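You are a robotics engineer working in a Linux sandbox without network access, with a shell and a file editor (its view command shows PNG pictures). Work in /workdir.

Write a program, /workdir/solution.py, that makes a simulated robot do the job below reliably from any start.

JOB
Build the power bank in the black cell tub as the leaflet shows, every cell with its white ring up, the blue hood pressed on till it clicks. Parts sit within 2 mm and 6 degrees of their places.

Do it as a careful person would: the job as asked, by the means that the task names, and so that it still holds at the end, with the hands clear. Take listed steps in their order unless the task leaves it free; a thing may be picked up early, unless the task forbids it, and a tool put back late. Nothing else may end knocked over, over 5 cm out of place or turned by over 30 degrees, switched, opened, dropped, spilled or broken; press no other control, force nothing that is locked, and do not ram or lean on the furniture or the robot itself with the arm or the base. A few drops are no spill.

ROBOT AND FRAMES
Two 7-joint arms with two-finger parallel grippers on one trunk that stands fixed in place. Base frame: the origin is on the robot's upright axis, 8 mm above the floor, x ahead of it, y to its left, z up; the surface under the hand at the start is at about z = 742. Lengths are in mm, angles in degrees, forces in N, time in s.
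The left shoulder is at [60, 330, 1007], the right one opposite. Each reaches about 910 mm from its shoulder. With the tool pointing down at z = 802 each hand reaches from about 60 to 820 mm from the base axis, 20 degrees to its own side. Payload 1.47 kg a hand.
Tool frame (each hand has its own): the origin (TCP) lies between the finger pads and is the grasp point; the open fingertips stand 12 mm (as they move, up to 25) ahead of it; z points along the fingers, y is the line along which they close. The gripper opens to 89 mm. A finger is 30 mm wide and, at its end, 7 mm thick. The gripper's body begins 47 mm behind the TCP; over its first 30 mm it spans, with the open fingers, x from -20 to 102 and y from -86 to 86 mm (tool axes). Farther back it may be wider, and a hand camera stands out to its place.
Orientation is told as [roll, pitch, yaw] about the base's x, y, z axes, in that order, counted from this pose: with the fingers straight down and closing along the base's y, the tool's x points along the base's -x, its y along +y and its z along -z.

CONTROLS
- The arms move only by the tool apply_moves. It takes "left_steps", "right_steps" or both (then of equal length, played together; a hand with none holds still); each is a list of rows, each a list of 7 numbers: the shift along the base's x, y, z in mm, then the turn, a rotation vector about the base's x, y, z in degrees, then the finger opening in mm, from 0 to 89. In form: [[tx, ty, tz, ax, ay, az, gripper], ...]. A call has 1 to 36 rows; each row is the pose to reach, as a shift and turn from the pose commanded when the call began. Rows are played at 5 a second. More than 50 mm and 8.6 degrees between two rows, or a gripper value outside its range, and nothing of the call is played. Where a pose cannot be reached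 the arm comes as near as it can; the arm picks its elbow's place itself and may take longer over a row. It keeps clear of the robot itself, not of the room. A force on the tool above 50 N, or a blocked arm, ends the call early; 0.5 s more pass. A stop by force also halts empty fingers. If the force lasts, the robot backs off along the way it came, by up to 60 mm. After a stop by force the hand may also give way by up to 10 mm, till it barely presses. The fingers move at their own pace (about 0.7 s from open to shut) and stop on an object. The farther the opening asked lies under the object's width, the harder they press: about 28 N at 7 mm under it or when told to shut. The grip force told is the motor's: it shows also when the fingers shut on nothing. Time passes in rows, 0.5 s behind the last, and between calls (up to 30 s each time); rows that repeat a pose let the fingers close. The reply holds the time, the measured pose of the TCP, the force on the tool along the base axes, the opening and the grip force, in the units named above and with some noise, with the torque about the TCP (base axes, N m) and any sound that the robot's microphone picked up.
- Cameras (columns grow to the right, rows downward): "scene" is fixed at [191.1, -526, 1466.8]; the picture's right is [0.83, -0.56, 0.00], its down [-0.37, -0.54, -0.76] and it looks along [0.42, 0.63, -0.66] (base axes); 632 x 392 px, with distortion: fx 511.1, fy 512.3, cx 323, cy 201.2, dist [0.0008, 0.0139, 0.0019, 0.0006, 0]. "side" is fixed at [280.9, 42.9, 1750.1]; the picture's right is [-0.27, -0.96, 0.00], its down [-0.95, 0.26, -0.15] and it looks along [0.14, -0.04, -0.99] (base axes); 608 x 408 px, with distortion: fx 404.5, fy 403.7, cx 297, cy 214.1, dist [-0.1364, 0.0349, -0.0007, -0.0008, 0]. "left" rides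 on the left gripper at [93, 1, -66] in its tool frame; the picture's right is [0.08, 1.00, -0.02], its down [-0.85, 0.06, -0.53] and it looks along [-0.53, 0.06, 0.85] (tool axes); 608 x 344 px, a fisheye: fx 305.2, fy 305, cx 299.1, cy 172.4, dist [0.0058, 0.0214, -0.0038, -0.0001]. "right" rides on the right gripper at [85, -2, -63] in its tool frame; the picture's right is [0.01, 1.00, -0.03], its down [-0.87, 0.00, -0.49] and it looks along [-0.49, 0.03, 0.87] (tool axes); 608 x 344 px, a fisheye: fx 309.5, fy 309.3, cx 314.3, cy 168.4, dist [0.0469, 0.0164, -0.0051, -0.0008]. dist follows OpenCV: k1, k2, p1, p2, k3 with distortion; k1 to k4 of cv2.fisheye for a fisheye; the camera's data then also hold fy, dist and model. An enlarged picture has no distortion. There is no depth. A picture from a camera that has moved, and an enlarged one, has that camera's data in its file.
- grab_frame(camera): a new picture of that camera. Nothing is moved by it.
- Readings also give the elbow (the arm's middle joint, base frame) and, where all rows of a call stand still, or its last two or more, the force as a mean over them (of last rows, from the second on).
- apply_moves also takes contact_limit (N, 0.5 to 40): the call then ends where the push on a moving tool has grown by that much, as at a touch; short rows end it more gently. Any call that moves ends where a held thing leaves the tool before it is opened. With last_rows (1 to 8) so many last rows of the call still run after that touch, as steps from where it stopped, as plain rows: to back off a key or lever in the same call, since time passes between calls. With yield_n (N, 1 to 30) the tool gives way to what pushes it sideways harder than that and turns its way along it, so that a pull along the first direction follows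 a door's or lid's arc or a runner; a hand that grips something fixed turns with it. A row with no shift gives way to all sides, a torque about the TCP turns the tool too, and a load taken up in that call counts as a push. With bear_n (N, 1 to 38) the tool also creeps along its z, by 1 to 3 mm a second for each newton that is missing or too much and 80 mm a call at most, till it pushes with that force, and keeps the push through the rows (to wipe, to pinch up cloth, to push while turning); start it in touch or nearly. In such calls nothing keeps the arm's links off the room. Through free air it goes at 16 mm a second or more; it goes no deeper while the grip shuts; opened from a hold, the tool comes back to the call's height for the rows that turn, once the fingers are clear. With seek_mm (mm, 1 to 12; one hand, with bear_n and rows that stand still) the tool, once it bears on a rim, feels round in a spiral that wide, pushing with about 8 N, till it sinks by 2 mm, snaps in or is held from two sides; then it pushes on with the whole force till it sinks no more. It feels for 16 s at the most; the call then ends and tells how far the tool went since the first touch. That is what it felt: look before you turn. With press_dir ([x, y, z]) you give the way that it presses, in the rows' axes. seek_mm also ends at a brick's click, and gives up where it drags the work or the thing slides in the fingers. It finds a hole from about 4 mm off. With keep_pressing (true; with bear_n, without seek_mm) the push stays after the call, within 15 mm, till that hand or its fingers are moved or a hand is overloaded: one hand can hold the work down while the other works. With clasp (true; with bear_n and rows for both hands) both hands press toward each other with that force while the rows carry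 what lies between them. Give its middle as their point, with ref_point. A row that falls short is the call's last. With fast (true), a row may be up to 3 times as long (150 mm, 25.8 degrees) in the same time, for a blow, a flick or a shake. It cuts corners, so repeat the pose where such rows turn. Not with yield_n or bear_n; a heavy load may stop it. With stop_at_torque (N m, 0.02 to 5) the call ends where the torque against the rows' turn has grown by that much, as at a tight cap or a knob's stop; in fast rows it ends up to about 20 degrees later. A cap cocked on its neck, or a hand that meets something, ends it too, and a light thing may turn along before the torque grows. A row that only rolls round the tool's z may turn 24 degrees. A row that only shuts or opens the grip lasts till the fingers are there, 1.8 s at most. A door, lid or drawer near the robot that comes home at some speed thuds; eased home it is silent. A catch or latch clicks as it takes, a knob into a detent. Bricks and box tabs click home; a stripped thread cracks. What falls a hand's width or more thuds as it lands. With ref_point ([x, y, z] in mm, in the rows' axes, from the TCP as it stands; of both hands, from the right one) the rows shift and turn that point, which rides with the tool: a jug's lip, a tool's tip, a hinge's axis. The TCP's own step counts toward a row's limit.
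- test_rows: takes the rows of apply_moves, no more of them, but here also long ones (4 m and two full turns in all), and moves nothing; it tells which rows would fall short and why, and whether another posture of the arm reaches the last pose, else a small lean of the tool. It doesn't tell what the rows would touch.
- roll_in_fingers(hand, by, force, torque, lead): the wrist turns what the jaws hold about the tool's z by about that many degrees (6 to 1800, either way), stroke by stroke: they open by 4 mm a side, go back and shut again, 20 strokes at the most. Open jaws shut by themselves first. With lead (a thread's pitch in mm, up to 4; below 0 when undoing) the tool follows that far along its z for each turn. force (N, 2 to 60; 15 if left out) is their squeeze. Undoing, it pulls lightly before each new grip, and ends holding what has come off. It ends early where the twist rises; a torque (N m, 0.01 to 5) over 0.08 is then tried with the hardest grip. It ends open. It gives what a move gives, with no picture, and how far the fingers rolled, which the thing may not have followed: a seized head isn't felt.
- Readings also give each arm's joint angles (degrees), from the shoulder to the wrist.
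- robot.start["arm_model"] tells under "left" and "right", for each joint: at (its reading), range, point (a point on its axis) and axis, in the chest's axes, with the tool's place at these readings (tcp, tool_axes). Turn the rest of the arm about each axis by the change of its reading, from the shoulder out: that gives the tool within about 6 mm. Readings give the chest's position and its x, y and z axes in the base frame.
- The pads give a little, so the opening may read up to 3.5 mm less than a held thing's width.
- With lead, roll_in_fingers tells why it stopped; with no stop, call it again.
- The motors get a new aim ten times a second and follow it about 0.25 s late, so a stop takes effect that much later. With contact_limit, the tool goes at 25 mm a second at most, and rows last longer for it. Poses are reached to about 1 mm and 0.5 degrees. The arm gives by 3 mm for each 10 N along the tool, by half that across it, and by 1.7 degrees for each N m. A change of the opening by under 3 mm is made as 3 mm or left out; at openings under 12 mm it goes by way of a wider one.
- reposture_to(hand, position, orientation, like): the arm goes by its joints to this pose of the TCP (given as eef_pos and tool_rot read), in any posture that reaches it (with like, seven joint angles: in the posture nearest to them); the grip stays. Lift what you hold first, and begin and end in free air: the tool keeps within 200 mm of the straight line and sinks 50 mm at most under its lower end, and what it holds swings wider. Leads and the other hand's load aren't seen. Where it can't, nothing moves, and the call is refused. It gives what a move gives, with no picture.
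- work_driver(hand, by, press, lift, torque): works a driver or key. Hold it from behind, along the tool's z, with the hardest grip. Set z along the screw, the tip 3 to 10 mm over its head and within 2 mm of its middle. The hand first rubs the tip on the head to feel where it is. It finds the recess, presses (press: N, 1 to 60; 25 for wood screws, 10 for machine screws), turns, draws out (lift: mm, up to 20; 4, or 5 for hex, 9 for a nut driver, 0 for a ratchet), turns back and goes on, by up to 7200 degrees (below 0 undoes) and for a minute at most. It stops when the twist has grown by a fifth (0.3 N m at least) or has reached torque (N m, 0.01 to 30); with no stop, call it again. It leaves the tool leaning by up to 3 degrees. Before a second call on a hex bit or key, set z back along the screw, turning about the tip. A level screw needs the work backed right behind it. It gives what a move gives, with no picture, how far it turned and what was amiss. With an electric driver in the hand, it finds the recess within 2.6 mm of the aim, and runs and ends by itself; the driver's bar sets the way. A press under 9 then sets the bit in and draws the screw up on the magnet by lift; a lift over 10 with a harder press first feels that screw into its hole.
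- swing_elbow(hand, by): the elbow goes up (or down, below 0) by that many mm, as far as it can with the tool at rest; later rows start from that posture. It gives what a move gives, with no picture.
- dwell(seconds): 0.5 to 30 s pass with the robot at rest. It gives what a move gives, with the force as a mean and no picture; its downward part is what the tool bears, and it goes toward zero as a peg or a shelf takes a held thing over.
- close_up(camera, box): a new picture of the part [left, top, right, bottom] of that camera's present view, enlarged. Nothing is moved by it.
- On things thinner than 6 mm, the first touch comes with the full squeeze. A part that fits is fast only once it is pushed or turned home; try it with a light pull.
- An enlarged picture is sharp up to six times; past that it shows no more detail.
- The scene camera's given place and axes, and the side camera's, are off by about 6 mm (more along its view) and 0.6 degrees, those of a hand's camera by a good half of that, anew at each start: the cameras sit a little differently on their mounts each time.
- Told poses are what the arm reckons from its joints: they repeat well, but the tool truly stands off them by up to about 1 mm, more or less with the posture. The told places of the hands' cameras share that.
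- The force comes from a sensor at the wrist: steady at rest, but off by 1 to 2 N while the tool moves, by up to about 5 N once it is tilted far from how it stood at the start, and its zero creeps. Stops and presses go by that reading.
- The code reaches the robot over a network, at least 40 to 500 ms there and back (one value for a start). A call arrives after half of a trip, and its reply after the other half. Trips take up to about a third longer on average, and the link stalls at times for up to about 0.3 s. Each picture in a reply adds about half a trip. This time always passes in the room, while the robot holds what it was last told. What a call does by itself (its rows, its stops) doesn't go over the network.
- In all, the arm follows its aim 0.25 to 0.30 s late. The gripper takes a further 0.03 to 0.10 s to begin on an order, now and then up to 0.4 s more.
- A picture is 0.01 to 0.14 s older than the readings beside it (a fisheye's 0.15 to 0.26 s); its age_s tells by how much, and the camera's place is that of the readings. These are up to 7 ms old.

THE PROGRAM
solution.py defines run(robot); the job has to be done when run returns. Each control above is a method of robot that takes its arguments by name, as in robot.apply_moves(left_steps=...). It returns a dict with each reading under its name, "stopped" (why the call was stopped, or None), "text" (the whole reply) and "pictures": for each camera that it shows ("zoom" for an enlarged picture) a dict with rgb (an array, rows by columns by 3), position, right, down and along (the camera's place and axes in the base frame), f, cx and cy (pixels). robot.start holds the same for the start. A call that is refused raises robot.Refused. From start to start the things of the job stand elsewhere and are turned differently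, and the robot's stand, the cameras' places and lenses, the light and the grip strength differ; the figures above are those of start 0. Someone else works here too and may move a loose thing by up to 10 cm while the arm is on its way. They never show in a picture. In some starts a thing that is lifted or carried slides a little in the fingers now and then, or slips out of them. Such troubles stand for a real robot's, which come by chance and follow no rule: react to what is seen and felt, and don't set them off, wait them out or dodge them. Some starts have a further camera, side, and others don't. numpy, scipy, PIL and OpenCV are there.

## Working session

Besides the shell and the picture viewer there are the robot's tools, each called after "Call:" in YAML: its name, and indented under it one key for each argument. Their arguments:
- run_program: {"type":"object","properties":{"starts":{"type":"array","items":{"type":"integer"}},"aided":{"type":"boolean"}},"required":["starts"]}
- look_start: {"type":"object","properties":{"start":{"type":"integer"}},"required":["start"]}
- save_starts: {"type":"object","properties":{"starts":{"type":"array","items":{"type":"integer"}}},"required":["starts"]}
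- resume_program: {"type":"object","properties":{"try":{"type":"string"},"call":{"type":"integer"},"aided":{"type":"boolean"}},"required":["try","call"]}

Start 0 reads:
time_s: 0.0
left_eef_pos: [472.8, 357.4, 1043.6]
left_tool_rot: [0.0, 0.0, 0.0]
left_contact_force: [0.0, 0.0, 0.0]
left_wrist_torque: [0.0, 0.0, 0.0]
left_grip_width: 88.8
left_grasp_force: 0.1
left_joint angles: [75.1, -35.0, -61.2, 115.9, -30.4, 83.7, -157.4]
left_elbow: [67.1, 484.0, 1260.9]
right_eef_pos: [375.0, -113.3, 1089.6]
right_tool_rot: [0.0, 0.0, 0.0]
right_contact_force: [0.0, 0.0, 0.0]
right_wrist_torque: [0.0, 0.0, 0.0]
right_grip_width: 88.8
right_grasp_force: 0.0
right_joint angles: [53.3, -19.3, -15.4, 115.5, -5.1, 83.2, -140.6]
right_elbow: [42.1, -377.9, 1300.0]
chest position: [0.1, -0.2, 1006.8]
chest axes: [[1.0, -0.0002, 0.0], [0.0002, 1.0, 0.0], [0.0, 0.0, 1.0]]
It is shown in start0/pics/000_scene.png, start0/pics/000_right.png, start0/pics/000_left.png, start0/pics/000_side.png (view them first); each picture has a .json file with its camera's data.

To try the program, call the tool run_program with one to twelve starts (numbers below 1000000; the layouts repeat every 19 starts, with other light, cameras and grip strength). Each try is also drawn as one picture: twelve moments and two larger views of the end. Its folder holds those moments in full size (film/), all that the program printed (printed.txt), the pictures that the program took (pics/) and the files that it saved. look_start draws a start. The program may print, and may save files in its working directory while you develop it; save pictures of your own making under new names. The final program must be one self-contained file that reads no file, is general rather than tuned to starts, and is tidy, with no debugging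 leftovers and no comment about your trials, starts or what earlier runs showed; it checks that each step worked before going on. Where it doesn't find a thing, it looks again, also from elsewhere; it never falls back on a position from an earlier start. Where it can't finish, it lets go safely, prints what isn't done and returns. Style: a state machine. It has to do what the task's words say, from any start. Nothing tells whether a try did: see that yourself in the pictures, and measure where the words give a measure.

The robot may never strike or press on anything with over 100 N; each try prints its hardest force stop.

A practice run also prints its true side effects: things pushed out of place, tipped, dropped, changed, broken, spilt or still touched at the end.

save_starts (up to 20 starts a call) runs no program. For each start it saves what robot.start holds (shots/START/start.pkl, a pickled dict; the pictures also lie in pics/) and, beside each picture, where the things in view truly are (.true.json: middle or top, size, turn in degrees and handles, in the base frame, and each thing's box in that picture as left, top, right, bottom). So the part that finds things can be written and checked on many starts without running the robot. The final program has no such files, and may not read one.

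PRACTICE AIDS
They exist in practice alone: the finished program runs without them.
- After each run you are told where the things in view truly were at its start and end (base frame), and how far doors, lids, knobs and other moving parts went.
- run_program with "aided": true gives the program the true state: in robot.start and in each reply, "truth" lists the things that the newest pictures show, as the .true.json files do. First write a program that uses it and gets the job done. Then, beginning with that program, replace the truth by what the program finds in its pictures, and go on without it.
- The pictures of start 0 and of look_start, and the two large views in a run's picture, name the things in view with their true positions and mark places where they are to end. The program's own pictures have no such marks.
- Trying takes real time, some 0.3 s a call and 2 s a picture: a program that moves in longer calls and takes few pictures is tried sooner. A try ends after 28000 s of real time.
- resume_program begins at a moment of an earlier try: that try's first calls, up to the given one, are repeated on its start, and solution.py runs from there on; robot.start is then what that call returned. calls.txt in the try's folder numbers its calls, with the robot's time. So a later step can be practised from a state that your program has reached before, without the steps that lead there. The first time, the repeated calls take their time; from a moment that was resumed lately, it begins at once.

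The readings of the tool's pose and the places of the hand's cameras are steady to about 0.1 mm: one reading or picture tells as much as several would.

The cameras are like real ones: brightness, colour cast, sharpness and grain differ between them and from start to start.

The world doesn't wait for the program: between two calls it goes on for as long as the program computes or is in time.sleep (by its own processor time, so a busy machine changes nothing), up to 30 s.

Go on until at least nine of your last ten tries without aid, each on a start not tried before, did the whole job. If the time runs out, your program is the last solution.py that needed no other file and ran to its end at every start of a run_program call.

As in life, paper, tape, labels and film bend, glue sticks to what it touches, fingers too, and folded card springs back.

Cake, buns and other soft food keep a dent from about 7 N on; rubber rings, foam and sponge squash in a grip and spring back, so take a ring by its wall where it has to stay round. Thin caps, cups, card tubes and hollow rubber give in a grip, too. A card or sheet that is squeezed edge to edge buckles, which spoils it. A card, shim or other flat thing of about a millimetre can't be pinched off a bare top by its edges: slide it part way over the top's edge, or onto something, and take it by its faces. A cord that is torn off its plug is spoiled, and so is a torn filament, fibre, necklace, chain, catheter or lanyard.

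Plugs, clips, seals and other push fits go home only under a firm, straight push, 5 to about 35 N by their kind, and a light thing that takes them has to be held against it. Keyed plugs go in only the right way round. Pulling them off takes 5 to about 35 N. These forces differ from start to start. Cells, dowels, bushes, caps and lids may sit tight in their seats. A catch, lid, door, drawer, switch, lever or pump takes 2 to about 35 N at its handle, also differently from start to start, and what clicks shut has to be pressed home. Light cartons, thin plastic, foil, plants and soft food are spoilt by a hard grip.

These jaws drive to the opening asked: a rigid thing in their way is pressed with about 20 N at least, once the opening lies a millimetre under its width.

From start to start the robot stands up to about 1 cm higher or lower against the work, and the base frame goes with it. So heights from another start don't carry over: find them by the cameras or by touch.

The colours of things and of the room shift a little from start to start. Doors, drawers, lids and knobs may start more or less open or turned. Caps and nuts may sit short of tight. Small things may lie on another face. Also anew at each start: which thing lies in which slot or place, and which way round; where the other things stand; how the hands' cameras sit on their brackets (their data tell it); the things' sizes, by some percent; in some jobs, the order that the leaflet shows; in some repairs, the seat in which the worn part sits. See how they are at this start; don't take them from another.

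```bash
cd /workdir; ls -laR . | head -50; cat start0/pics/*.json
```

```text
.:
total 16
drwxr-xr-x  4 agent agent 4096 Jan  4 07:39 .
drwxr-xr-x 22 root  root  4096 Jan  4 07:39 ..
drwxr-xr-x  2 agent agent 4096 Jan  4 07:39 pics
drwxr-xr-x  3 agent agent 4096 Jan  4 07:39 start0

./pics:
total 8
drwxr-xr-x 2 agent agent 4096 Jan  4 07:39 .
drwxr-xr-x 4 agent agent 4096 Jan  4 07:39 ..

./start0:
total 12
drwxr-xr-x 3 agent agent 4096 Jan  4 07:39 .
drwxr-xr-x 4 agent agent 4096 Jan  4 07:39 ..
drwxr-xr-x 2 agent agent 4096 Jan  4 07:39 pics

./start0/pics:
total 1284
drwxr-xr-x 2 agent agent   4096 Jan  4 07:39 .
drwxr-xr-x 3 agent agent   4096 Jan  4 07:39 ..
-rw-r--r-- 1 agent agent    272 Jan  1  1970 000_left.json
-rw-r--r-- 1 agent agent 296630 Jan  1  1970 000_left.png
-rw-r--r-- 1 agent agent    273 Jan  1  1970 000_right.json
-rw-r--r-- 1 agent agent 265628 Jan  1  1970 000_right.png
-rw-r--r-- 1 agent agent    273 Jan  1  1970 000_scene.json
-rw-r--r-- 1 agent agent 386155 Jan  1  1970 000_scene.png
-rw-r--r-- 1 agent agent    274 Jan  1  1970 000_side.json
-rw-r--r-- 1 agent agent 332837 Jan  1  1970 000_side.png
{"position": [380.1, 359.7, 1109.6], "right": [-0.0852, 0.9961, 0.0199], "down": [0.8461, 0.0618, 0.5295], "along": [0.5263, 0.0619, -0.8481], "f": 305.2, "cx": 299.1, "cy": 172.4, "fy": 305.0, "dist": [0.0058, 0.0214, -0.0038, -0.0001], "model": "fisheye", "age_s": 0.18}{"position": [290.2, -115.3, 1152.8], "right": [-0.0149, 0.9995, 0.0289], "down": [0.8746, -0.001, 0.4848], "along": [0.4846, 0.0325, -0.8742], "f": 309.5, "cx": 314.3, "cy": 168.4, "fy": 309.3, "dist": [0.0469, 0.0164, -0.0051, -0.0008], "model": "fisheye", "age_s": 0.22}{"position": [191.1, -526.0, 1466.8], "right": [0.8298, -0.558, 0.0], "down": [-0.3658, -0.5439, -0.7552], "along":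 [0.4214, 0.6267, -0.6555], "f": 511.1, "cx": 323.0, "cy": 201.2, "fy": 512.3, "dist": [0.0008, 0.0139, 0.0019, 0.0006, 0], "model": "radial", "age_s": 0.045}{"position": [280.9, 42.9, 1750.1], "right": [-0.2665, -0.9638, 0.0], "down": [-0.953, 0.2635, -0.1499], "along": [0.1445, -0.0399, -0.9887], "f": 404.5, "cx": 297.0, "cy": 214.1, "fy": 403.7, "dist": [-0.1364, 0.0349, -0.0007, -0.0008, 0], "model": "radial", "age_s": 0.06}
```

View /workdir/start0/pics/000_scene.png

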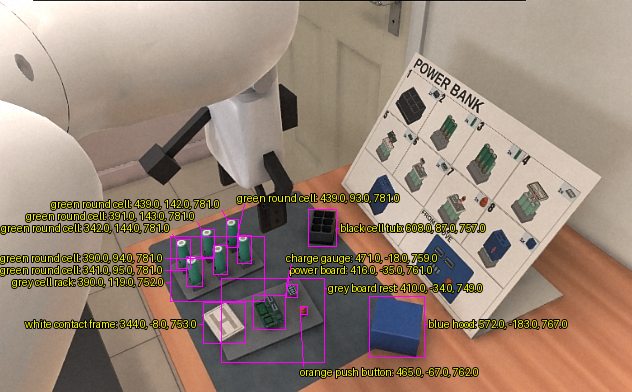

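View /workdir/start0/pics/000_right.png

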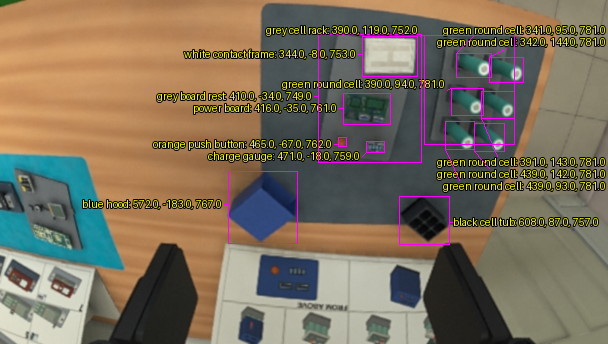

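View /workdir/start0/pics/000_left.png

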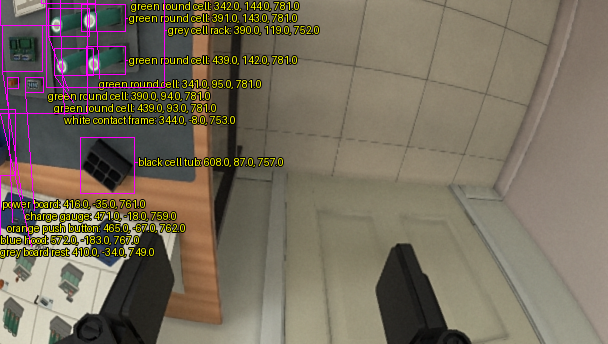

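View /workdir/start0/pics/000_side.png

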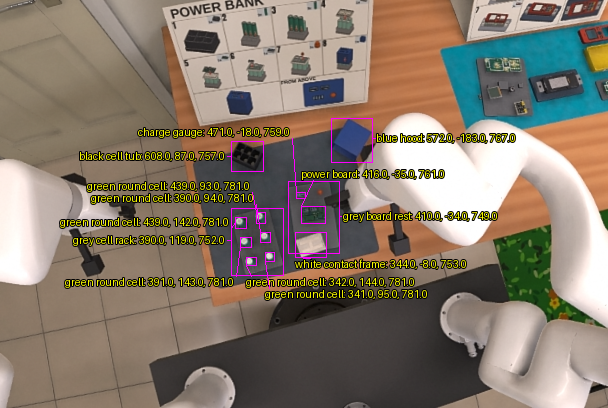

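Call:
save_starts:
  starts: [0,1,2,3,4,5,6,7,8,9,10,11,12,13,14,15,16,17,18]

```text
shots/0: start.pkl, pics/000_scene.true.json, pics/000_right.true.json, pics/000_left.true.json, pics/000_side.true.json
shots/1: start.pkl, pics/000_scene.true.json, pics/000_right.true.json, pics/000_left.true.json, pics/000_side.true.json
shots/2: start.pkl, pics/000_scene.true.json, pics/000_right.true.json, pics/000_left.true.json, pics/000_side.true.json
shots/3: start.pkl, pics/000_scene.true.json, pics/000_right.true.json, pics/000_left.true.json, pics/000_side.true.json
shots/4: start.pkl, pics/000_scene.true.json, pics/000_right.true.json, pics/000_left.true.json, pics/000_side.true.json
shots/5: start.pkl, pics/000_scene.true.json, pics/000_right.true.json, pics/000_left.true.json, pics/000_side.true.json
shots/6: start.pkl, pics/000_scene.true.json, pics/000_right.true.json, pics/000_left.true.json, pics/000_side.true.json
shots/7: start.pkl, pics/000_scene.true.json, pics/000_right.true.json, pics/000_left.true.json, pics/000_side.true.json
shots/8: start.pkl, pics/000_scene.true.json, pics/000_right.true.json, pics/000_left.true.json, pics/000_side.true.json
shots/9: start.pkl, pics/000_scene.true.json, pics/000_right.true.json, pics/000_left.true.json, pics/000_side.true.json
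shots/10: start.pkl, pics/000_scene.true.json, pics/000_right.true.json, pics/000_left.true.json, pics/000_side.true.json
shots/11: start.pkl, pics/000_scene.true.json, pics/000_right.true.json, pics/000_left.true.json, pics/000_side.true.json
shots/12: start.pkl, pics/000_scene.true.json, pics/000_right.true.json, pics/000_left.true.json, pics/000_side.true.json
shots/13: start.pkl, pics/000_scene.true.json, pics/000_right.true.json, pics/000_left.true.json, pics/000_side.true.json
shots/14: start.pkl, pics/000_scene.true.json, pics/000_right.true.json, pics/000_left.true.json, pics/000_side.true.json
shots/15: start.pkl, pics/000_scene.true.json, pics/000_right.true.json, pics/000_left.true.json, pics/000_side.true.json
shots/16: start.pkl, pics/000_scene.true.json, pics/000_right.true.json, pics/000_left.true.json, pics/000_side.true.json
shots/17: start.pkl, pics/000_scene.true.json, pics/000_right.true.json, pics/000_left.true.json, pics/000_side.true.json
shots/18: start.pkl, pics/000_scene.true.json, pics/000_right.true.json, pics/000_left.true.json, pics/000_side.true.json
```

```bash
cd /workdir; ls shots shots/0 shots/0/pics; cat shots/0/pics/*scene.true.json; nproc; free -g; python3 -c "import cv2,scipy,numpy,sys;print(cv2.__version__,scipy.__version__,numpy.__version__,sys.version)"; pip list 2>/dev/null
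```

```text
shots:
0
1
10
11
12
13
14
15
16
17
18
2
3
4
5
6
7
8
9

shots/0:
pics
start.pkl

shots/0/pics:
000_left.json
000_left.png
000_left.true.json
000_right.json
000_right.png
000_right.true.json
000_scene.json
000_scene.png
000_scene.true.json
000_side.json
000_side.png
000_side.true.json
{"time_s": 0.0, "things": [{"name": "black cell tub", "centre": [608.0, 87.0, 757.0], "size": [70.0, 49.0, 31.0], "yaw": 49.0, "tilt": 0, "foot_top_z": [742.0, 773.0], "box": [308, 209, 336, 246]}, {"name": "green round cell", "centre": [342.0, 144.0, 781.0], "size": [19.0, 19.0, 66.0], "yaw": -13.0, "tilt": 0, "foot_top_z": [748.0, 814.0], "box": [176, 239, 190, 268]}, {"name": "green round cell", "centre": [341.0, 95.0, 781.0], "size": [19.0, 19.0, 66.0], "yaw": -177.0, "tilt": 0, "foot_top_z": [748.0, 814.0], "box": [186, 256, 202, 286]}, {"name": "green round cell", "centre": [391.0, 143.0, 781.0], "size": [19.0, 19.0, 66.0], "yaw": 111.0, "tilt": 0, "foot_top_z": [748.0, 814.0], "box": [201, 229, 214, 257]}, {"name": "green round cell", "centre": [390.0, 94.0, 781.0], "size": [19.0, 19.0, 66.0], "yaw": 145.0, "tilt": 0, "foot_top_z": [748.0, 814.0], "box": [213, 245, 227, 274]}, {"name": "green round cell", "centre": [439.0, 142.0, 781.0], "size": [19.0, 19.0, 66.0], "yaw": -88.0, "tilt": 0, "foot_top_z": [748.0, 814.0], "box": [226, 219, 238, 247]}, {"name": "green round cell", "centre": [439.0, 93.0, 781.0], "size": [19.0, 19.0, 66.0], "yaw": 118.0, "tilt": 0, "foot_top_z": [748.0, 814.0], "box": [237, 235, 251, 263]}, {"name": "white contact frame", "centre": [344.0, -8.0, 753.0], "size": [66.0, 45.0, 9.0], "yaw": 93.0, "tilt": 0, "foot_top_z": [748.0, 758.0], "box": [203, 302, 245, 343]}, {"name": "power board", "centre": [416.0, -35.0, 761.0], "size": [57.0, 37.0, 12.0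], "yaw": -97.0, "tilt": 0, "foot_top_z": [755.0, 767.0], "box": [253, 295, 285, 329]}, {"name": "charge gauge", "centre": [471.0, -18.0, 759.0], "size": [22.0, 11.0, 8.0], "yaw": -97.0, "tilt": 0, "foot_top_z": [755.0, 763.0], "box": [286, 284, 297, 297]}, {"name": "orange push button", "centre": [465.0, -67.0, 762.0], "size": [11.0, 11.0, 13.0], "yaw": 152.0, "tilt": 0, "foot_top_z": [755.0, 768.0], "box": [300, 306, 307, 314]}, {"name": "blue hood", "centre": [572.0, -183.0, 767.0], "size": [70.0, 49.0, 76.0], "yaw": 43.0, "tilt": 90, "foot_top_z": [742.0, 792.0], "box": [369, 296, 424, 357]}, {"name": "grey board rest", "centre": [410.0, -34.0, 749.0], "size": [108.0, 170.0, 13.0], "yaw": -97.0, "tilt": 0, "foot_top_z": [742.0, 755.0], "box": [221, 278, 324, 362]}, {"name": "grey cell rack", "centre": [390.0, 119.0, 752.0], "size": [98.0, 153.0, 20.0], "yaw": -91.0, "tilt": 0, "foot_top_z": [742.0, 763.0], "box": [170, 236, 264, 301]}]}2
               total        used        free      shared  buff/cache   available
Mem:               3           0           3           0           0           3
Swap:              0           0           0
4.12.0 1.16.1 2.3.5 3.13.15 (main, Aug  5 2026, 12:25:43) [GCC 15.3.0]
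```

```bash
cd /workdir; cat > summ.py <<'E'
import json,pickle,glob,numpy as np
for s in range(19):
    d=pickle.load(open(f'shots/{s}/start.pkl','rb'))
    T={}
    for f in glob.glob(f'shots/{s}/pics/*.true.json'):
        for t in json.load(open(f))['things']:
            T[(t['name'],tuple(t['centre']))]=t
    print(s,d['left_eef_pos'],d['right_eef_pos'],d['right_tool_rot'],np.round(d['pictures']['scene']['position']))
    o=[]
    for k,t in sorted(T.items()):
        if 'round cell' in t['name']: o.append((t['tilt'])); sz=t['size'],t['foot_top_z']; continue
        print('   ',t['name'].split()[-1],*[int(v) for v in t['centre']],'|',*[int(v) for v in t['size']],'|',int(t['yaw']),t['tilt'],end=';')
    print('\n   cells',o,sz)
print(d.keys()); print(d['text']); print(d['arm_model'])
E
python3 summ.py
```

```text
0 [472.8, 357.4, 1043.6] [375.0, -113.3, 1089.6] [0.0, 0.0, 0.0] [ 191. -526. 1467.]
    tub 608 87 757 | 70 49 31 | 49 0;    hood 572 -183 767 | 70 49 76 | 43 90;    gauge 471 -18 759 | 22 11 8 | -97 0;    rest 410 -34 749 | 108 170 13 | -97 0;    rack 390 119 752 | 98 153 20 | -91 0;    button 465 -67 762 | 11 11 13 | 152 0;    board 416 -35 761 | 57 37 12 | -97 0;    frame 344 -8 753 | 66 45 9 | 93 0;
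   cells [0, 0, 0, 0, 0, 0] ([19.0, 19.0, 66.0], [748.0, 814.0])
1 [409.4, 215.1, 1073.2] [362.2, -149.5, 1097.2] [0.1, 0.0, -0.1] [ 438. -729. 1408.]
    tub 416 -33 758 | 68 48 30 | 63 0;    hood 662 3 767 | 68 48 73 | -149 90;    gauge 565 -147 760 | 22 11 8 | -115 0;    rest 505 -147 749 | 118 160 13 | -115 0;    rack 428 126 753 | 95 148 20 | -86 0;    button 542 -195 762 | 11 11 12 | -115 0;    board 510 -149 762 | 55 36 11 | -115 0;    frame 462 -110 753 | 64 44 9 | 70 0;
   cells [0, 0, 0, 0, 0, 0] ([18.0, 18.0, 64.0], [749.0, 813.0])
2 [367.6, 281.3, 1087.1] [389.7, -34.1, 1083.9] [0.0, 0.0, 0.1] [ 748. -784. 1700.]
    tub 254 133 771 | 66 47 29 | 54 0;    hood 524 -54 780 | 66 47 72 | 103 90;    gauge 423 -85 774 | 21 11 7 | -91 0;    rest 362 -108 764 | 113 179 14 | -91 0;    rack 445 145 767 | 92 144 19 | -63 0;    leaflet 770 -15 884 | 402 184 254 | -94 0;    button 422 -136 777 | 11 11 12 | -70 0;    board 368 -108 776 | 54 35 11 | -91 0;    frame 302 -85 768 | 62 43 9 | 98 0;
   cells [0, 0, 0, 0, 0, 0] ([18.0, 18.0, 62.0], [763.0, 825.0])
3 [482.2, 126.5, 1000.9] [432.8, -164.2, 1020.5] [0.0, 0.0, 0.0] [ 135. -687. 1329.]
    tub 575 -55 757 | 65 46 28 | 81 0;    hood 625 87 766 | 65 46 70 | 10 90;    gauge 469 -213 759 | 21 10 7 | -133 0;    rest 409 -190 749 | 114 176 13 | -133 0;    rack 403 101 752 | 91 142 19 | -90 0;    leaflet 762 -135 872 | 408 187 258 | -98 0;    button 434 -251 761 | 10 10 12 | -45 0;    board 413 -194 761 | 53 34 11 | 151 0;    frame 368 -152 753 | 61 42 9 | 60 0;
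   cells [0, 0, 0, 0, 0, 0] ([17.0, 17.0, 61.0], [749.0, 810.0])
4 [424.2, 187.2, 1069.3] [440.7, -142.1, 1008.1] [0.0, 0.0, 0.0] [ 828. -436. 1552.]
    tub 467 130 774 | 71 50 31 | 158 0;    hood 654 -63 784 | 71 50 76 | 110 90;    gauge 507 -118 775 | 22 11 8 | -91 0;    rest 452 -140 765 | 105 158 12 | -91 0;    rack 666 63 769 | 98 153 20 | -104 0;    leaflet 867 -115 898 | 441 202 279 | -101 0;    button 506 -166 777 | 11 11 13 | 65 0;    board 459 -148 777 | 57 37 12 | 85 0;    frame 403 -127 769 | 66 46 9 | 92 0;
   cells [0, 0, 0, 0, 0, 0] ([19.0, 19.0, 66.0], [765.0, 832.0])
5 [413.7, 206.9, 1018.7] [448.4, -235.6, 1007.7] [0.0, 0.0, 0.0] [ -34.  310. 1509.]
    tub 564 -116 759 | 70 50 31 | 177 0;    hood 593 59 768 | 70 50 76 | -8 90;    gauge 439 -38 761 | 22 11 8 | -96 0;    rest 376 -57 750 | 117 179 13 | -96 0;    rack 371 107 754 | 98 153 20 | -120 0;    leaflet 780 76 882 | 438 201 277 | -82 0;    button 433 -91 763 | 11 11 13 | 62 0;    board 382 -58 762 | 57 37 12 | -96 0;    frame 315 -35 754 | 66 45 9 | 96 0;
   cells [0, 0, 0, 0, 0, 0] ([19.0, 19.0, 66.0], [750.0, 816.0])
6 [376.7, 106.0, 1064.5] [401.5, -230.4, 1092.8] [0.0, 0.0, -0.1] [ 186.  480. 1501.]
    tub 386 -47 756 | 66 46 29 | 22 0;    hood 625 117 765 | 66 46 71 | 126 90;    gauge 599 -125 759 | 21 10 7 | -84 0;    rest 547 -154 748 | 105 159 13 | -84 0;    rack 522 12 751 | 92 143 19 | -113 0;    button 603 -173 761 | 10 10 12 | -102 0;    board 552 -153 760 | 53 34 11 | 101 0;    frame 496 -159 752 | 62 43 9 | 106 0;
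   cells [0, 0, 0, 0, 0, 0] ([17.0, 17.0, 62.0], [747.0, 809.0])
7 [375.7, 271.9, 1099.5] [448.8, -114.1, 1038.7] [0.0, 0.0, 0.0] [ 1.000e+00 -8.610e+02  1.587e+03]
    tub 369 118 769 | 65 46 28 | 128 0;    hood 485 -226 777 | 65 46 70 | -64 90;    gauge 528 -84 770 | 21 10 7 | -97 0;    rest 464 -100 761 | 105 181 12 | -97 0;    rack 522 98 764 | 90 141 19 | -121 0;    leaflet 784 1 889 | 426 195 269 | -94 0;    button 523 -132 773 | 10 10 12 | -130 0;    board 471 -101 772 | 53 34 11 | -97 0;    frame 407 -93 764 | 61 42 9 | -76 0;
   cells [0, 0, 0, 0, 0, 0] ([17.0, 17.0, 61.0], [760.0, 821.0])
8 [437.4, 261.8, 1014.2] [441.1, -141.2, 997.5] [0.0, -0.1, 0.1] [ 114.  981. 1546.]
    tub 387 32 762 | 66 46 29 | -152 0;    hood 504 56 771 | 66 46 71 | -73 90;    gauge 448 -53 765 | 21 11 7 | -44 0;    rest 426 -111 754 | 112 168 13 | -44 0;    rack 368 181 757 | 92 143 19 | -80 0;    leaflet 762 53 874 | 399 183 252 | -96 0;    button 485 -88 767 | 11 11 12 | 141 0;    board 438 -96 766 | 53 34 11 | 167 0;    frame 387 -133 758 | 62 43 9 | 140 0;
   cells [0, 0, 0, 0, 0, 0] ([17.0, 17.0, 62.0], [753.0, 815.0])
9 [384.6, 73.2, 1088.9] [354.5, -296.7, 1090.4] [0.2, 0.1, 0.0] [ 754. -565. 1505.]
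    tub 333 -244 768 | 65 46 28 | -135 0;    hood 514 -101 777 | 65 46 70 | -139 90;    gauge 556 -247 772 | 21 10 7 | -100 0;    rest 499 -260 761 | 108 159 14 | -100 0;    rack 572 24 764 | 91 142 19 | -72 0;    button 548 -295 774 | 10 10 12 | 47 0;    board 504 -261 774 | 53 34 11 | -100 0;    frame 452 -236 765 | 62 42 9 | -90 0;
   cells [0, 0, 0, 0, 0, 0] ([17.0, 17.0, 62.0], [760.0, 821.0])
10 [446.9, 121.3, 1014.4] [409.7, -215.2, 1073.1] [0.1, -0.1, 0.1] [ -82. -516. 1462.]
    tub 317 -236 763 | 66 46 29 | -29 0;    hood 329 91 772 | 66 46 71 | -36 90;    gauge 418 -40 766 | 21 11 7 | -72 0;    rest 366 -81 756 | 106 181 14 | -72 0;    rack 480 76 759 | 92 143 19 | -75 0;    leaflet 698 -9 873 | 393 180 248 | -93 0;    button 432 -86 769 | 11 11 12 | -46 0;    board 372 -79 768 | 54 34 11 | 108 0;    frame 307 -110 760 | 62 43 9 | 93 0;
   cells [0, 0, 0, 0, 0, 0] ([18.0, 18.0, 62.0], [755.0, 817.0])
11 [375.7, 110.4, 1065.3] [350.9, -174.3, 1109.4] [-0.1, 0.0, -0.1] [ 724.  479. 1514.]
    tub 555 -168 773 | 65 46 28 | 167 0;    hood 618 -38 781 | 65 46 70 | 179 90;    gauge 505 -47 775 | 21 10 7 | -113 0;    rest 442 -48 765 | 118 167 13 | -113 0;    rack 379 110 768 | 90 141 19 | -102 0;    button 484 -96 777 | 10 10 12 | 119 0;    board 448 -51 776 | 53 34 11 | -113 0;    frame 386 -41 769 | 61 42 9 | 54 0;
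   cells [0, 0, 0, 0, 0, 0] ([17.0, 17.0, 61.0], [764.0, 825.0])
12 [407.0, 220.9, 1039.3] [384.1, -74.9, 1070.1] [0.0, 0.0, 0.0] [ 265.  668. 1379.]
    tub 533 137 757 | 64 45 28 | -150 0;    hood 663 176 766 | 64 45 69 | 41 90;    gauge 469 -124 761 | 20 10 7 | -113 0;    rest 409 -125 750 | 108 159 14 | -113 0;    rack 408 49 753 | 89 139 19 | -61 0;    button 450 -169 763 | 10 10 12 | -102 0;    board 415 -127 763 | 52 33 11 | -113 0;    frame 357 -101 754 | 60 41 9 | 74 0;
   cells [0, 0, 0, 0, 0, 0] ([17.0, 17.0, 60.0], [749.0, 809.0])
13 [358.6, 291.9, 1096.6] [447.9, -115.1, 1026.1] [0.0, 0.0, 0.1] [ 117.  652. 1392.]
    tub 375 46 774 | 65 46 28 | 134 0;    hood 287 155 782 | 65 46 70 | 71 90;    gauge 398 -64 777 | 21 10 7 | -56 0;    rest 361 -117 767 | 109 177 14 | -56 0;    rack 501 217 769 | 90 141 19 | -94 0;    leaflet 747 73 900 | 445 204 281 | -97 0;    button 426 -105 779 | 10 10 12 | -8 0;    board 374 -111 779 | 52 34 11 | 73 0;    frame 323 -160 770 | 61 42 9 | 122 0;
   cells [0, 0, 0, 0, 0, 0] ([17.0, 17.0, 61.0], [765.0, 826.0])
14 [355.7, 163.1, 1115.0] [460.2, -185.5, 1027.7] [-0.1, 0.0, -0.1] [   9.  329. 1547.]
    tub 484 -5 774 | 67 47 29 | 17 0;    hood 325 -39 783 | 67 47 73 | -18 90;    gauge 481 -155 776 | 21 11 7 | -43 0;    rest 459 -214 766 | 112 170 13 | -43 0;    rack 391 101 769 | 94 146 20 | -94 0;    leaflet 739 -139 889 | 411 189 260 | -81 0;    button 518 -190 778 | 11 11 12 | 15 0;    board 458 -208 778 | 55 35 11 | 128 0;    frame 411 -246 770 | 63 44 9 | -59 0;
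   cells [0, 0, 0, 0, 0, 0] ([18.0, 18.0, 63.0], [765.0, 828.0])
15 [438.3, 244.8, 1023.0] [445.8, -123.4, 1036.4] [0.0, 0.0, 0.0] [ 163. -561. 1474.]
    tub 402 38 773 | 67 47 29 | 87 0;    hood 505 -228 782 | 67 47 72 | -109 90;    gauge 606 -28 776 | 21 11 7 | -70 0;    rest 561 -72 766 | 118 168 14 | -70 0;    rack 540 90 769 | 93 146 19 | -90 0;    button 625 -78 779 | 11 11 12 | -12 0;    board 567 -70 778 | 54 35 11 | 110 0;    frame 504 -75 770 | 63 43 9 | 109 0;
   cells [0, 0, 0, 0, 0, 0] ([18.0, 18.0, 63.0], [765.0, 828.0])
16 [385.1, 69.9, 1112.7] [439.7, -294.6, 1025.3] [0.0, 0.0, 0.0] [ 840.  331. 1407.]
    tub 546 -180 772 | 67 47 29 | 66 0;    hood 570 -67 781 | 67 47 72 | -118 90;    gauge 439 -268 775 | 21 11 7 | -94 0;    rest 380 -289 764 | 114 169 14 | -94 0;    rack 404 -7 767 | 93 145 19 | -71 0;    leaflet 753 -201 886 | 408 187 258 | -98 0;    button 435 -320 777 | 11 11 12 | -120 0;    board 385 -289 777 | 54 35 11 | -94 0;    frame 326 -285 768 | 63 43 9 | 86 0;
   cells [0, 0, 0, 0, 0, 0] ([18.0, 18.0, 63.0], [763.0, 826.0])
17 [378.5, 100.1, 1067.0] [468.6, -282.7, 1027.4] [0.0, 0.0, 0.0] [ 214.  556. 1334.]
    tub 577 -113 765 | 67 47 29 | 23 0;    hood 659 10 774 | 67 47 72 | -24 90;    gauge 479 -103 767 | 21 11 7 | -80 0;    rest 427 -138 757 | 117 168 13 | -80 0;    rack 535 75 760 | 93 145 19 | -92 0;    leaflet 854 -200 886 | 430 197 272 | -86 0;    button 488 -156 770 | 11 11 12 | 68 0;    board 432 -137 769 | 54 35 11 | -80 0;    frame 365 -149 761 | 63 43 9 | -79 0;
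   cells [0, 0, 0, 0, 0, 0] ([18.0, 18.0, 63.0], [756.0, 819.0])
18 [406.8, 220.9, 1069.5] [448.0, -117.0, 1046.6] [0.0, 0.0, 0.0] [ 250. -676. 1334.]
    tub 651 132 756 | 64 45 28 | -61 0;    hood 666 13 765 | 64 45 69 | -115 90;    gauge 511 -140 759 | 20 10 7 | -81 0;    rest 455 -172 749 | 105 176 14 | -81 0;    rack 423 107 751 | 89 139 19 | -47 0;    button 518 -187 762 | 10 10 11 | -105 0;    board 455 -183 761 | 52 33 11 | 80 0;    frame 401 -197 753 | 60 41 9 | -99 0;
   cells [0, 0, 0, 0, 0, 0] ([17.0, 17.0, 60.0], [748.0, 808.0])
dict_keys(['stopped', 'text', 'time_s', 'left_eef_pos', 'left_tool_rot', 'left_contact_force', 'left_wrist_torque', 'left_grip_width', 'left_grasp_force', 'left_joint angles', 'left_elbow', 'right_eef_pos', 'right_tool_rot', 'right_contact_force', 'right_wrist_torque', 'right_grip_width', 'right_grasp_force', 'right_joint angles', 'right_elbow', 'chest position', 'chest axes', 'pictures', 'arm_model'])
time_s: 0.0
left_eef_pos: [406.8, 220.9, 1069.5]
left_tool_rot: [0.0, 0.0, 0.0]
left_contact_force: [0.0, 0.0, 0.0]
left_wrist_torque: [0.0, 0.0, 0.0]
left_grip_width: 88.8
left_grasp_force: 0.0
left_joint angles: [70.5, -31.8, -40.1, 121.3, -19.9, 84.4, -143.1]
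left_elbow: [51.9, 454.0, 1276.9]
right_eef_pos: [448.0, -117.0, 1046.6]
right_tool_rot: [0.0, 0.0, 0.0]
right_contact_force: [0.0, 0.0, 0.0]
right_wrist_torque: [0.0, 0.0, 0.0]
right_grip_width: 88.8
right_grasp_force: 0.0
right_joint angles: [35.9, -7.2, -6.6, 111.7, -0.8, 75.4, -150.5]
right_elbow: [74.9, -326.1, 1303.9]
chest position: [0.0, -0.0, 1007.0]
chest axes: [[1.0, -0.0003, 0.0], [0.0003, 1.0, 0.0], [0.0, 0.0, 1.0]]
{'left': {'at': [70.47, -31.75, -40.11, 121.3, -19.9, 84.36, -143.13], 'range': [[-175.0, 175.0], [-116.0, 118.0], [-175.0, 175.0], [-3.0, 181.0], [-175.0, 175.0], [-95.0, 178.0], [-175.0, 175.0]], 'point': [[60.0, 330.0, 0.0], [60.0, 330.0, 0.0], [8.5, 475.3, 249.1], [51.8, 454.5, 270.3], [345.9, 266.7, 309.3], [345.9, 266.7, 309.3], [406.7, 221.0, 212.3]], 'axis': [[0.0, 0.0, -1.0], [0.9425, 0.3342, 0.0], [0.1759, -0.496, -0.8503], [0.5377, 0.7719, -0.339], [-0.7959, 0.5974, 0.0978], [0.6003, 0.7998, -0.0003], [-0.0002, 0.0005, 1.0]], 'slides': [False, False, False, False, False, False, False], 'tcp': [406.8, 220.9, 62.5], 'tool_axes': [[-1.0, 0.0004, -0.0002], [0.0004, 1.0, -0.0005], [0.0002, -0.0005, -1.0]]}, 'right': {'at': [35.87, -7.24, -6.63, 111.71, -0.85, 75.45, -150.48], 'range': [[-175.0, 175.0], [-116.0, 118.0], [-175.0, 175.0], [-3.0, 181.0], [-175.0, 175.0], [-95.0, 178.0], [-175.0, 175.0]], 'point': [[60.0, -330.0, 0.0], [60.0, -330.0, 0.0], [30.1, -351.6, 290.7], [75.6, -326.2, 297.2], [381.6, -154.4, 286.4], [381.6, -154.4, 286.4], [447.8, -116.9, 189.4]], 'axis': [[0.0, 0.0, 1.0], [-0.5859, 0.8104, 0.0], [-0.1021, -0.0738, 0.992], [-0.4891, 0.8721, 0.0146], [0.8425, 0.4767, -0.2507], [-0.4924, 0.8704, 0.0002], [0.0004, 0.0005, -1.0]], 'slides': [False, False, False, False, False, False, False], 'tcp': [447.9, -116.8, 39.6], 'tool_axes':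 [[-1.0, 0.0003, -0.0004], [0.0003, 1.0, 0.0005], [0.0004, 0.0005, -1.0]]}}
```

```bash
cd /workdir; cat > mont.py <<'E'
import sys,cv2,numpy as np
def mont(ims,cols,scale=1,labels=None):
    ims=[cv2.resize(i,None,fx=scale,fy=scale,interpolation=cv2.INTER_AREA if scale<1 else cv2.INTER_CUBIC) for i in ims]
    h=max(i.shape[0] for i in ims);w=max(i.shape[1] for i in ims)
    rows=(len(ims)+cols-1)//cols
    o=np.zeros((rows*h,cols*w,3),np.uint8)
    for k,i in enumerate(ims):
        r,c=divmod(k,cols);o[r*h:r*h+i.shape[0],c*w:c*w+i.shape[1]]=i
        if labels: cv2.putText(o,labels[k],(c*w+3,r*h+14),0,0.45,(0,255,255),1)
    return o
if __name__=='__main__':
    out,cols,scale=sys.argv[1],int(sys.argv[2]),float(sys.argv[3]);fs=sys.argv[4:]
    cv2.imwrite(out,mont([cv2.imread(f) for f in fs],cols,scale,['/'.join(f.split('/')[-3::2]) for f in fs]))
E
python3 mont.py /tmp/m.png 3 0.8 shots/{1,2,3,4,5,6,7,8,9}/pics/000_scene.png
```

```text
(no output)
```

View /tmp/m.png

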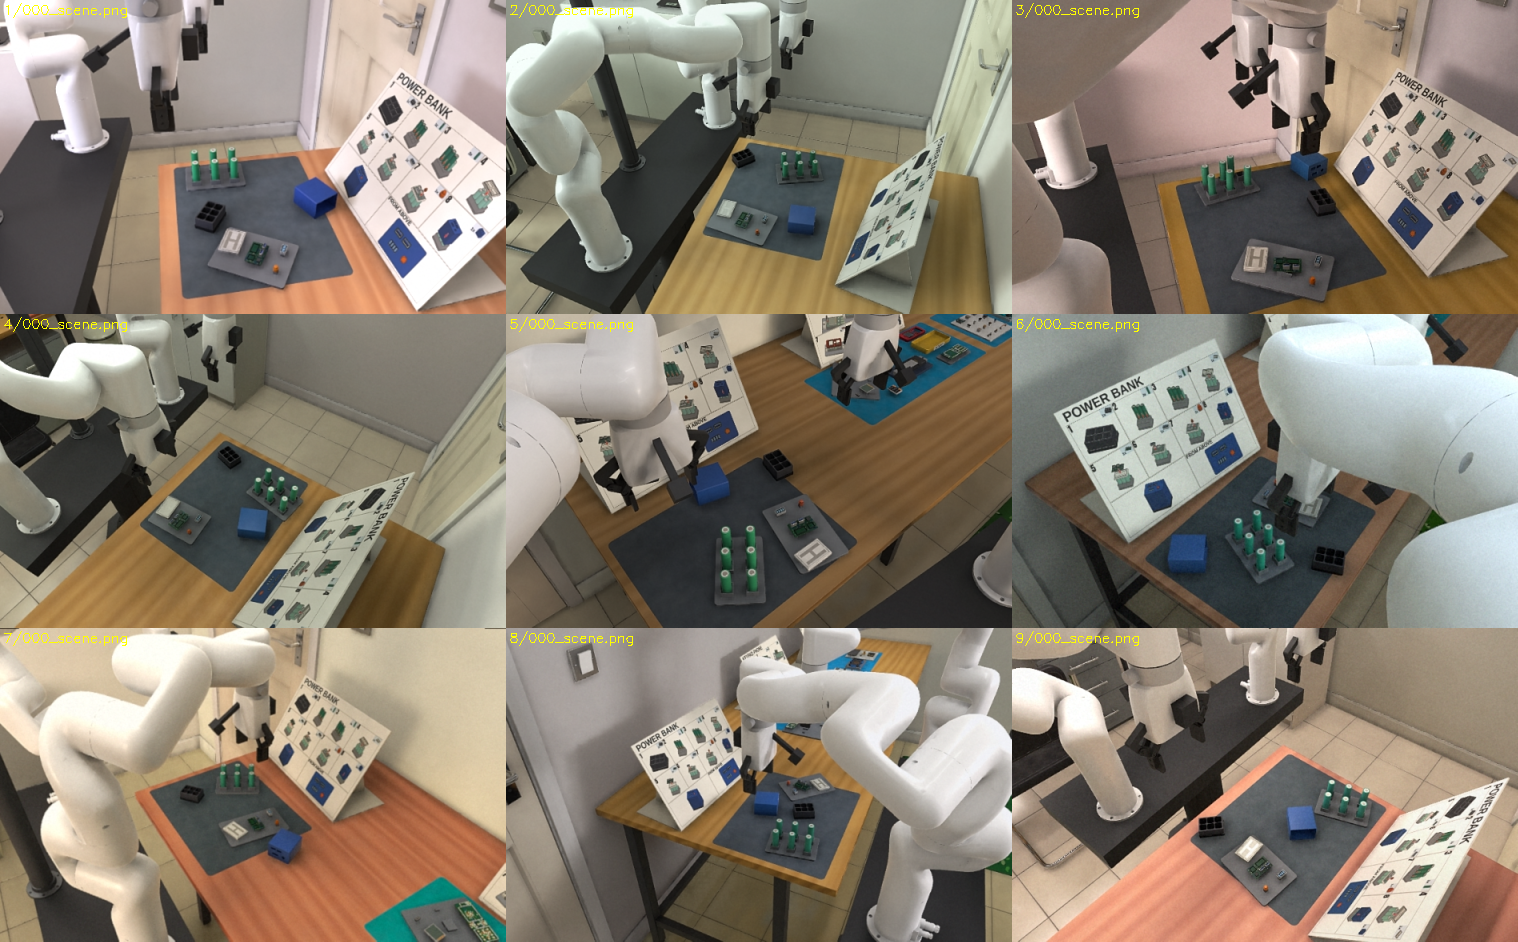

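```bash
cd /workdir; cat > solution.py <<'E'
import numpy as np, pickle
def run(robot):
    s=robot.start
    print([m for m in dir(robot) if not m.startswith('_')])
    print(s.get('truth'))
    r=robot.close_up(camera='side',box=[155,0,375,130])
    print(r['text']); print({k:(v if k!='rgb' else v.shape) for k,v in r['pictures']['zoom'].items()})
    p=np.array(s['right_eef_pos']); tgt=np.array([560,20,1080.])
    n=8
    rows=[list((tgt-p)*(i+1)/n)+[0,-20*(i+1)/n,0,89] for i in range(n)]
    r=robot.apply_moves(right_steps=rows)
    print(r['text'], r['pictures'].keys())
    r=robot.grab_frame(camera='right')
    r=robot.close_up(camera='right',box=[100,50,500,300])
    print(r['text']); print({k:(v if k!='rgb' else v.shape) for k,v in r['pictures']['zoom'].items()})
E
```

```text
(no output)
```

Call:
run_program:
  starts: [0]
  aided: true

```text
start 0: the program ran to its end; ended at 4 s after 4 calls; force stops 0; side effects: none; picture: runs/002_start0/film.png
truly, at the start (base frame, mm): black cell tub middle [608.0, 87.0, 757.0], turned 49.0 degrees; green round cell middle [342.0, 144.0, 781.0], turned -13.0 degrees; green round cell middle [341.0, 95.0, 781.0], turned -177.0 degrees; green round cell middle [391.0, 143.0, 781.0], turned 111.0 degrees; green round cell middle [390.0, 94.0, 781.0], turned 145.0 degrees; green round cell middle [439.0, 142.0, 781.0], turned -88.0 degrees; green round cell middle [439.0, 93.0, 781.0], turned 118.0 degrees; white contact frame middle [344.0, -8.0, 753.0], turned 93.0 degrees; power board middle [416.0, -35.0, 761.0], turned -97.0 degrees; charge gauge middle [471.0, -18.0, 759.0], turned -97.0 degrees; orange push button middle [465.0, -67.0, 762.0], turned 152.0 degrees; blue hood middle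 [572.0, -183.0, 767.0], turned 43.0 degrees; grey board rest middle [410.0, -34.0, 749.0], turned -97.0 degrees; grey cell rack middle [390.0, 119.0, 752.0], turned -91.0 degrees
truly, at the end (base frame, mm): black cell tub middle [608.0, 87.0, 757.0], turned 49.0 degrees; green round cell middle [342.0, 144.0, 781.0], turned -13.0 degrees; green round cell middle [341.0, 95.0, 781.0], turned -177.0 degrees; green round cell middle [391.0, 143.0, 781.0], turned 111.0 degrees; green round cell middle [390.0, 94.0, 781.0], turned 145.0 degrees; green round cell middle [439.0, 142.0, 781.0], turned -88.0 degrees; green round cell middle [439.0, 93.0, 781.0], turned 118.0 degrees; white contact frame middle [344.0, -8.0, 753.0], turned 93.0 degrees; power board middle [416.0, -35.0, 761.0], turned -97.0 degrees; charge gauge middle [471.0, -18.0, 759.0], turned -97.0 degrees; orange push button middle [465.0, -67.0, 762.0], turned 152.0 degrees; blue hood middle [572.0, -183.0, 767.0], turned 43.0 degrees; leaflet middle [800.0, -49.0, 885.0], turned -97.0 degrees; grey board rest middle [410.0, -34.0, 749.0], turned -97.0 degrees; grey cell rack middle [390.0, 119.0, 752.0], turned -91.0 degrees
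439.0, 93.0, 781.0], 'size': [19.0, 19.0, 66.0], 'yaw': 118.0, 'tilt': 0, 'foot_top_z': [748.0, 814.0]}, {'name': 'white contact frame', 'centre': [344.0, -8.0, 753.0], 'size': [66.0, 45.0, 9.0], 'yaw': 93.0, 'tilt': 0, 'foot_top_z': [748.0, 758.0]}, {'name': 'power board', 'centre': [416.0, -35.0, 761.0], 'size': [57.0, 37.0, 12.0], 'yaw': -97.0, 'tilt': 0, 'foot_top_z': [755.0, 767.0]}, {'name': 'charge gauge', 'centre': [471.0, -18.0, 759.0], 'size': [22.0, 11.0, 8.0], 'yaw': -97.0, 'tilt': 0, 'foot_top_z': [755.0, 763.0]}, {'name': 'orange push button', 'centre': [465.0, -67.0, 762.0], 'size': [11.0, 11.0, 13.0], 'yaw': 152.0, 'tilt': 0, 'foot_top_z': [755.0, 768.0]}, {'name': 'blue hood', 'centre': [572.0, -183.0, 767.0], 'size': [70.0, 49.0, 76.0], 'yaw': 43.0, 'tilt': 90, 'foot_top_z': [742.0, 792.0]}, {'name': 'grey board rest', 'centre': [410.0, -34.0, 749.0], 'size': [108.0, 170.0, 13.0], 'yaw': -97.0, 'tilt': 0, 'foot_top_z': [742.0, 755.0]}, {'name': 'grey cell rack', 'centre': [390.0, 119.0, 752.0], 'size': [98.0, 153.0, 20.0], 'yaw': -91.0, 'tilt': 0, 'foot_top_z': [742.0, 763.0]}]
2.63 times; it has an f, cx and cy of its own
{'position': array([ 280.9,   42.9, 1750.1]), 'right': array([-0.2665, -0.9638,  0.    ]), 'down': array([-0.953 ,  0.2635, -0.1499]), 'along': array([ 0.1445, -0.0399, -0.9887]), 'f': 1063.2, 'cx': 393.6, 'cy': 613.5, 'age_s': 0.073, 'rgb': (410, 608, 3)}
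time_s: 3.2
left_eef_pos: [472.9, 357.4, 1043.6]
left_tool_rot: [0.0, 0.0, 0.0]
left_contact_force: [-0.1, -0.2, -0.1]
left_wrist_torque: [0.01, -0.01, 0.0]
left_grip_width: 88.8
left_grasp_force: 0.1
left_joint angles: [75.1, -35.0, -61.2, 115.9, -30.4, 83.7, -157.5]
left_elbow: [67.0, 484.0, 1262.0]
right_eef_pos: [559.7, 20.1, 1081.0]
right_tool_rot: [0.0, -19.9, -0.1]
right_contact_force: [-0.3, -0.5, -0.7]
right_wrist_torque: [0.06, -0.05, 0.02]
right_grip_width: 88.8
right_grasp_force: 0.0
right_joint angles: [51.5, 13.8, -14.3, 87.0, -9.7, 64.1, -138.7]
right_elbow: [143.9, -245.0, 1278.9]
right joints allow a turn about the tool's z of: [350.0, -40.0]
chest position: [0.1, -0.2, 1006.8]
chest axes: [[1.0, 0.0, 0.0], [0.0, 1.0, 0.0], [0.0, 0.0, 1.0]] dict_keys([])
1.26 times; it has an f, cx and cy of its own
{'position': array([ 458.3,   18.4, 1111.9]), 'right': array([-0.0219,  0.9995,  0.0226]), 'down': array([ 0.6575, -0.0026,  0.7535]), 'along': array([ 0.7531,  0.0314, -0.6572]), 'f': 389.2, 'cx': 331.7, 'cy': 292.5, 'age_s': 0.204, 'rgb': (608, 608, 3)}
```

```bash
cd /workdir; ls -R runs/002_start0 | head -50; head -c 600 runs/002_start0/printed.txt; cat runs/002_start0/calls.txt | cut -c1-200
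```

```text
runs/002_start0:
calls.txt
film
film.png
pics
printed.txt
solution.py

runs/002_start0/film:
00_0s.png
01_0s.png
02_0s.png
03_0s.png
04_0s.png
05_0s.png
06_4s.png
07_4s.png
08_4s.png
09_4s.png
10_4s.png
11_4s.png

runs/002_start0/pics:
000_left.json
000_left.png
000_right.json
000_right.png
000_scene.json
000_scene.png
000_side.json
000_side.png
001_zoom.json
001_zoom.png
003_right.json
003_right.png
004_zoom.json
004_zoom.png
['Refused', 'start']
[{'name': 'black cell tub', 'centre': [608.0, 87.0, 757.0], 'size': [70.0, 49.0, 31.0], 'yaw': 49.0, 'tilt': 0, 'foot_top_z': [742.0, 773.0]}, {'name': 'green round cell', 'centre': [342.0, 144.0, 781.0], 'size': [19.0, 19.0, 66.0], 'yaw': -13.0, 'tilt': 0, 'foot_top_z': [748.0, 814.0]}, {'name': 'green round cell', 'centre': [341.0, 95.0, 781.0], 'size': [19.0, 19.0, 66.0], 'yaw': -177.0, 'tilt': 0, 'foot_top_z': [748.0, 814.0]}, {'name': 'green round cell', 'centre': [391.0, 143.0, 781.0], 'size': [19.0, 19.0, 66.0], 'yaw': 111.0, 'tilt': 0, 'foot_top_z': [748.0, 814.0]}1 0.1 s close_up
2 3.2 s apply_moves
3 3.3 s grab_frame
4 3.5 s close_up
```

```bash
cd /workdir; python3 mont.py /tmp/m.png 2 1.3 runs/002_start0/pics/{001_zoom,004_zoom}.png
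```

```text
(no output)
```

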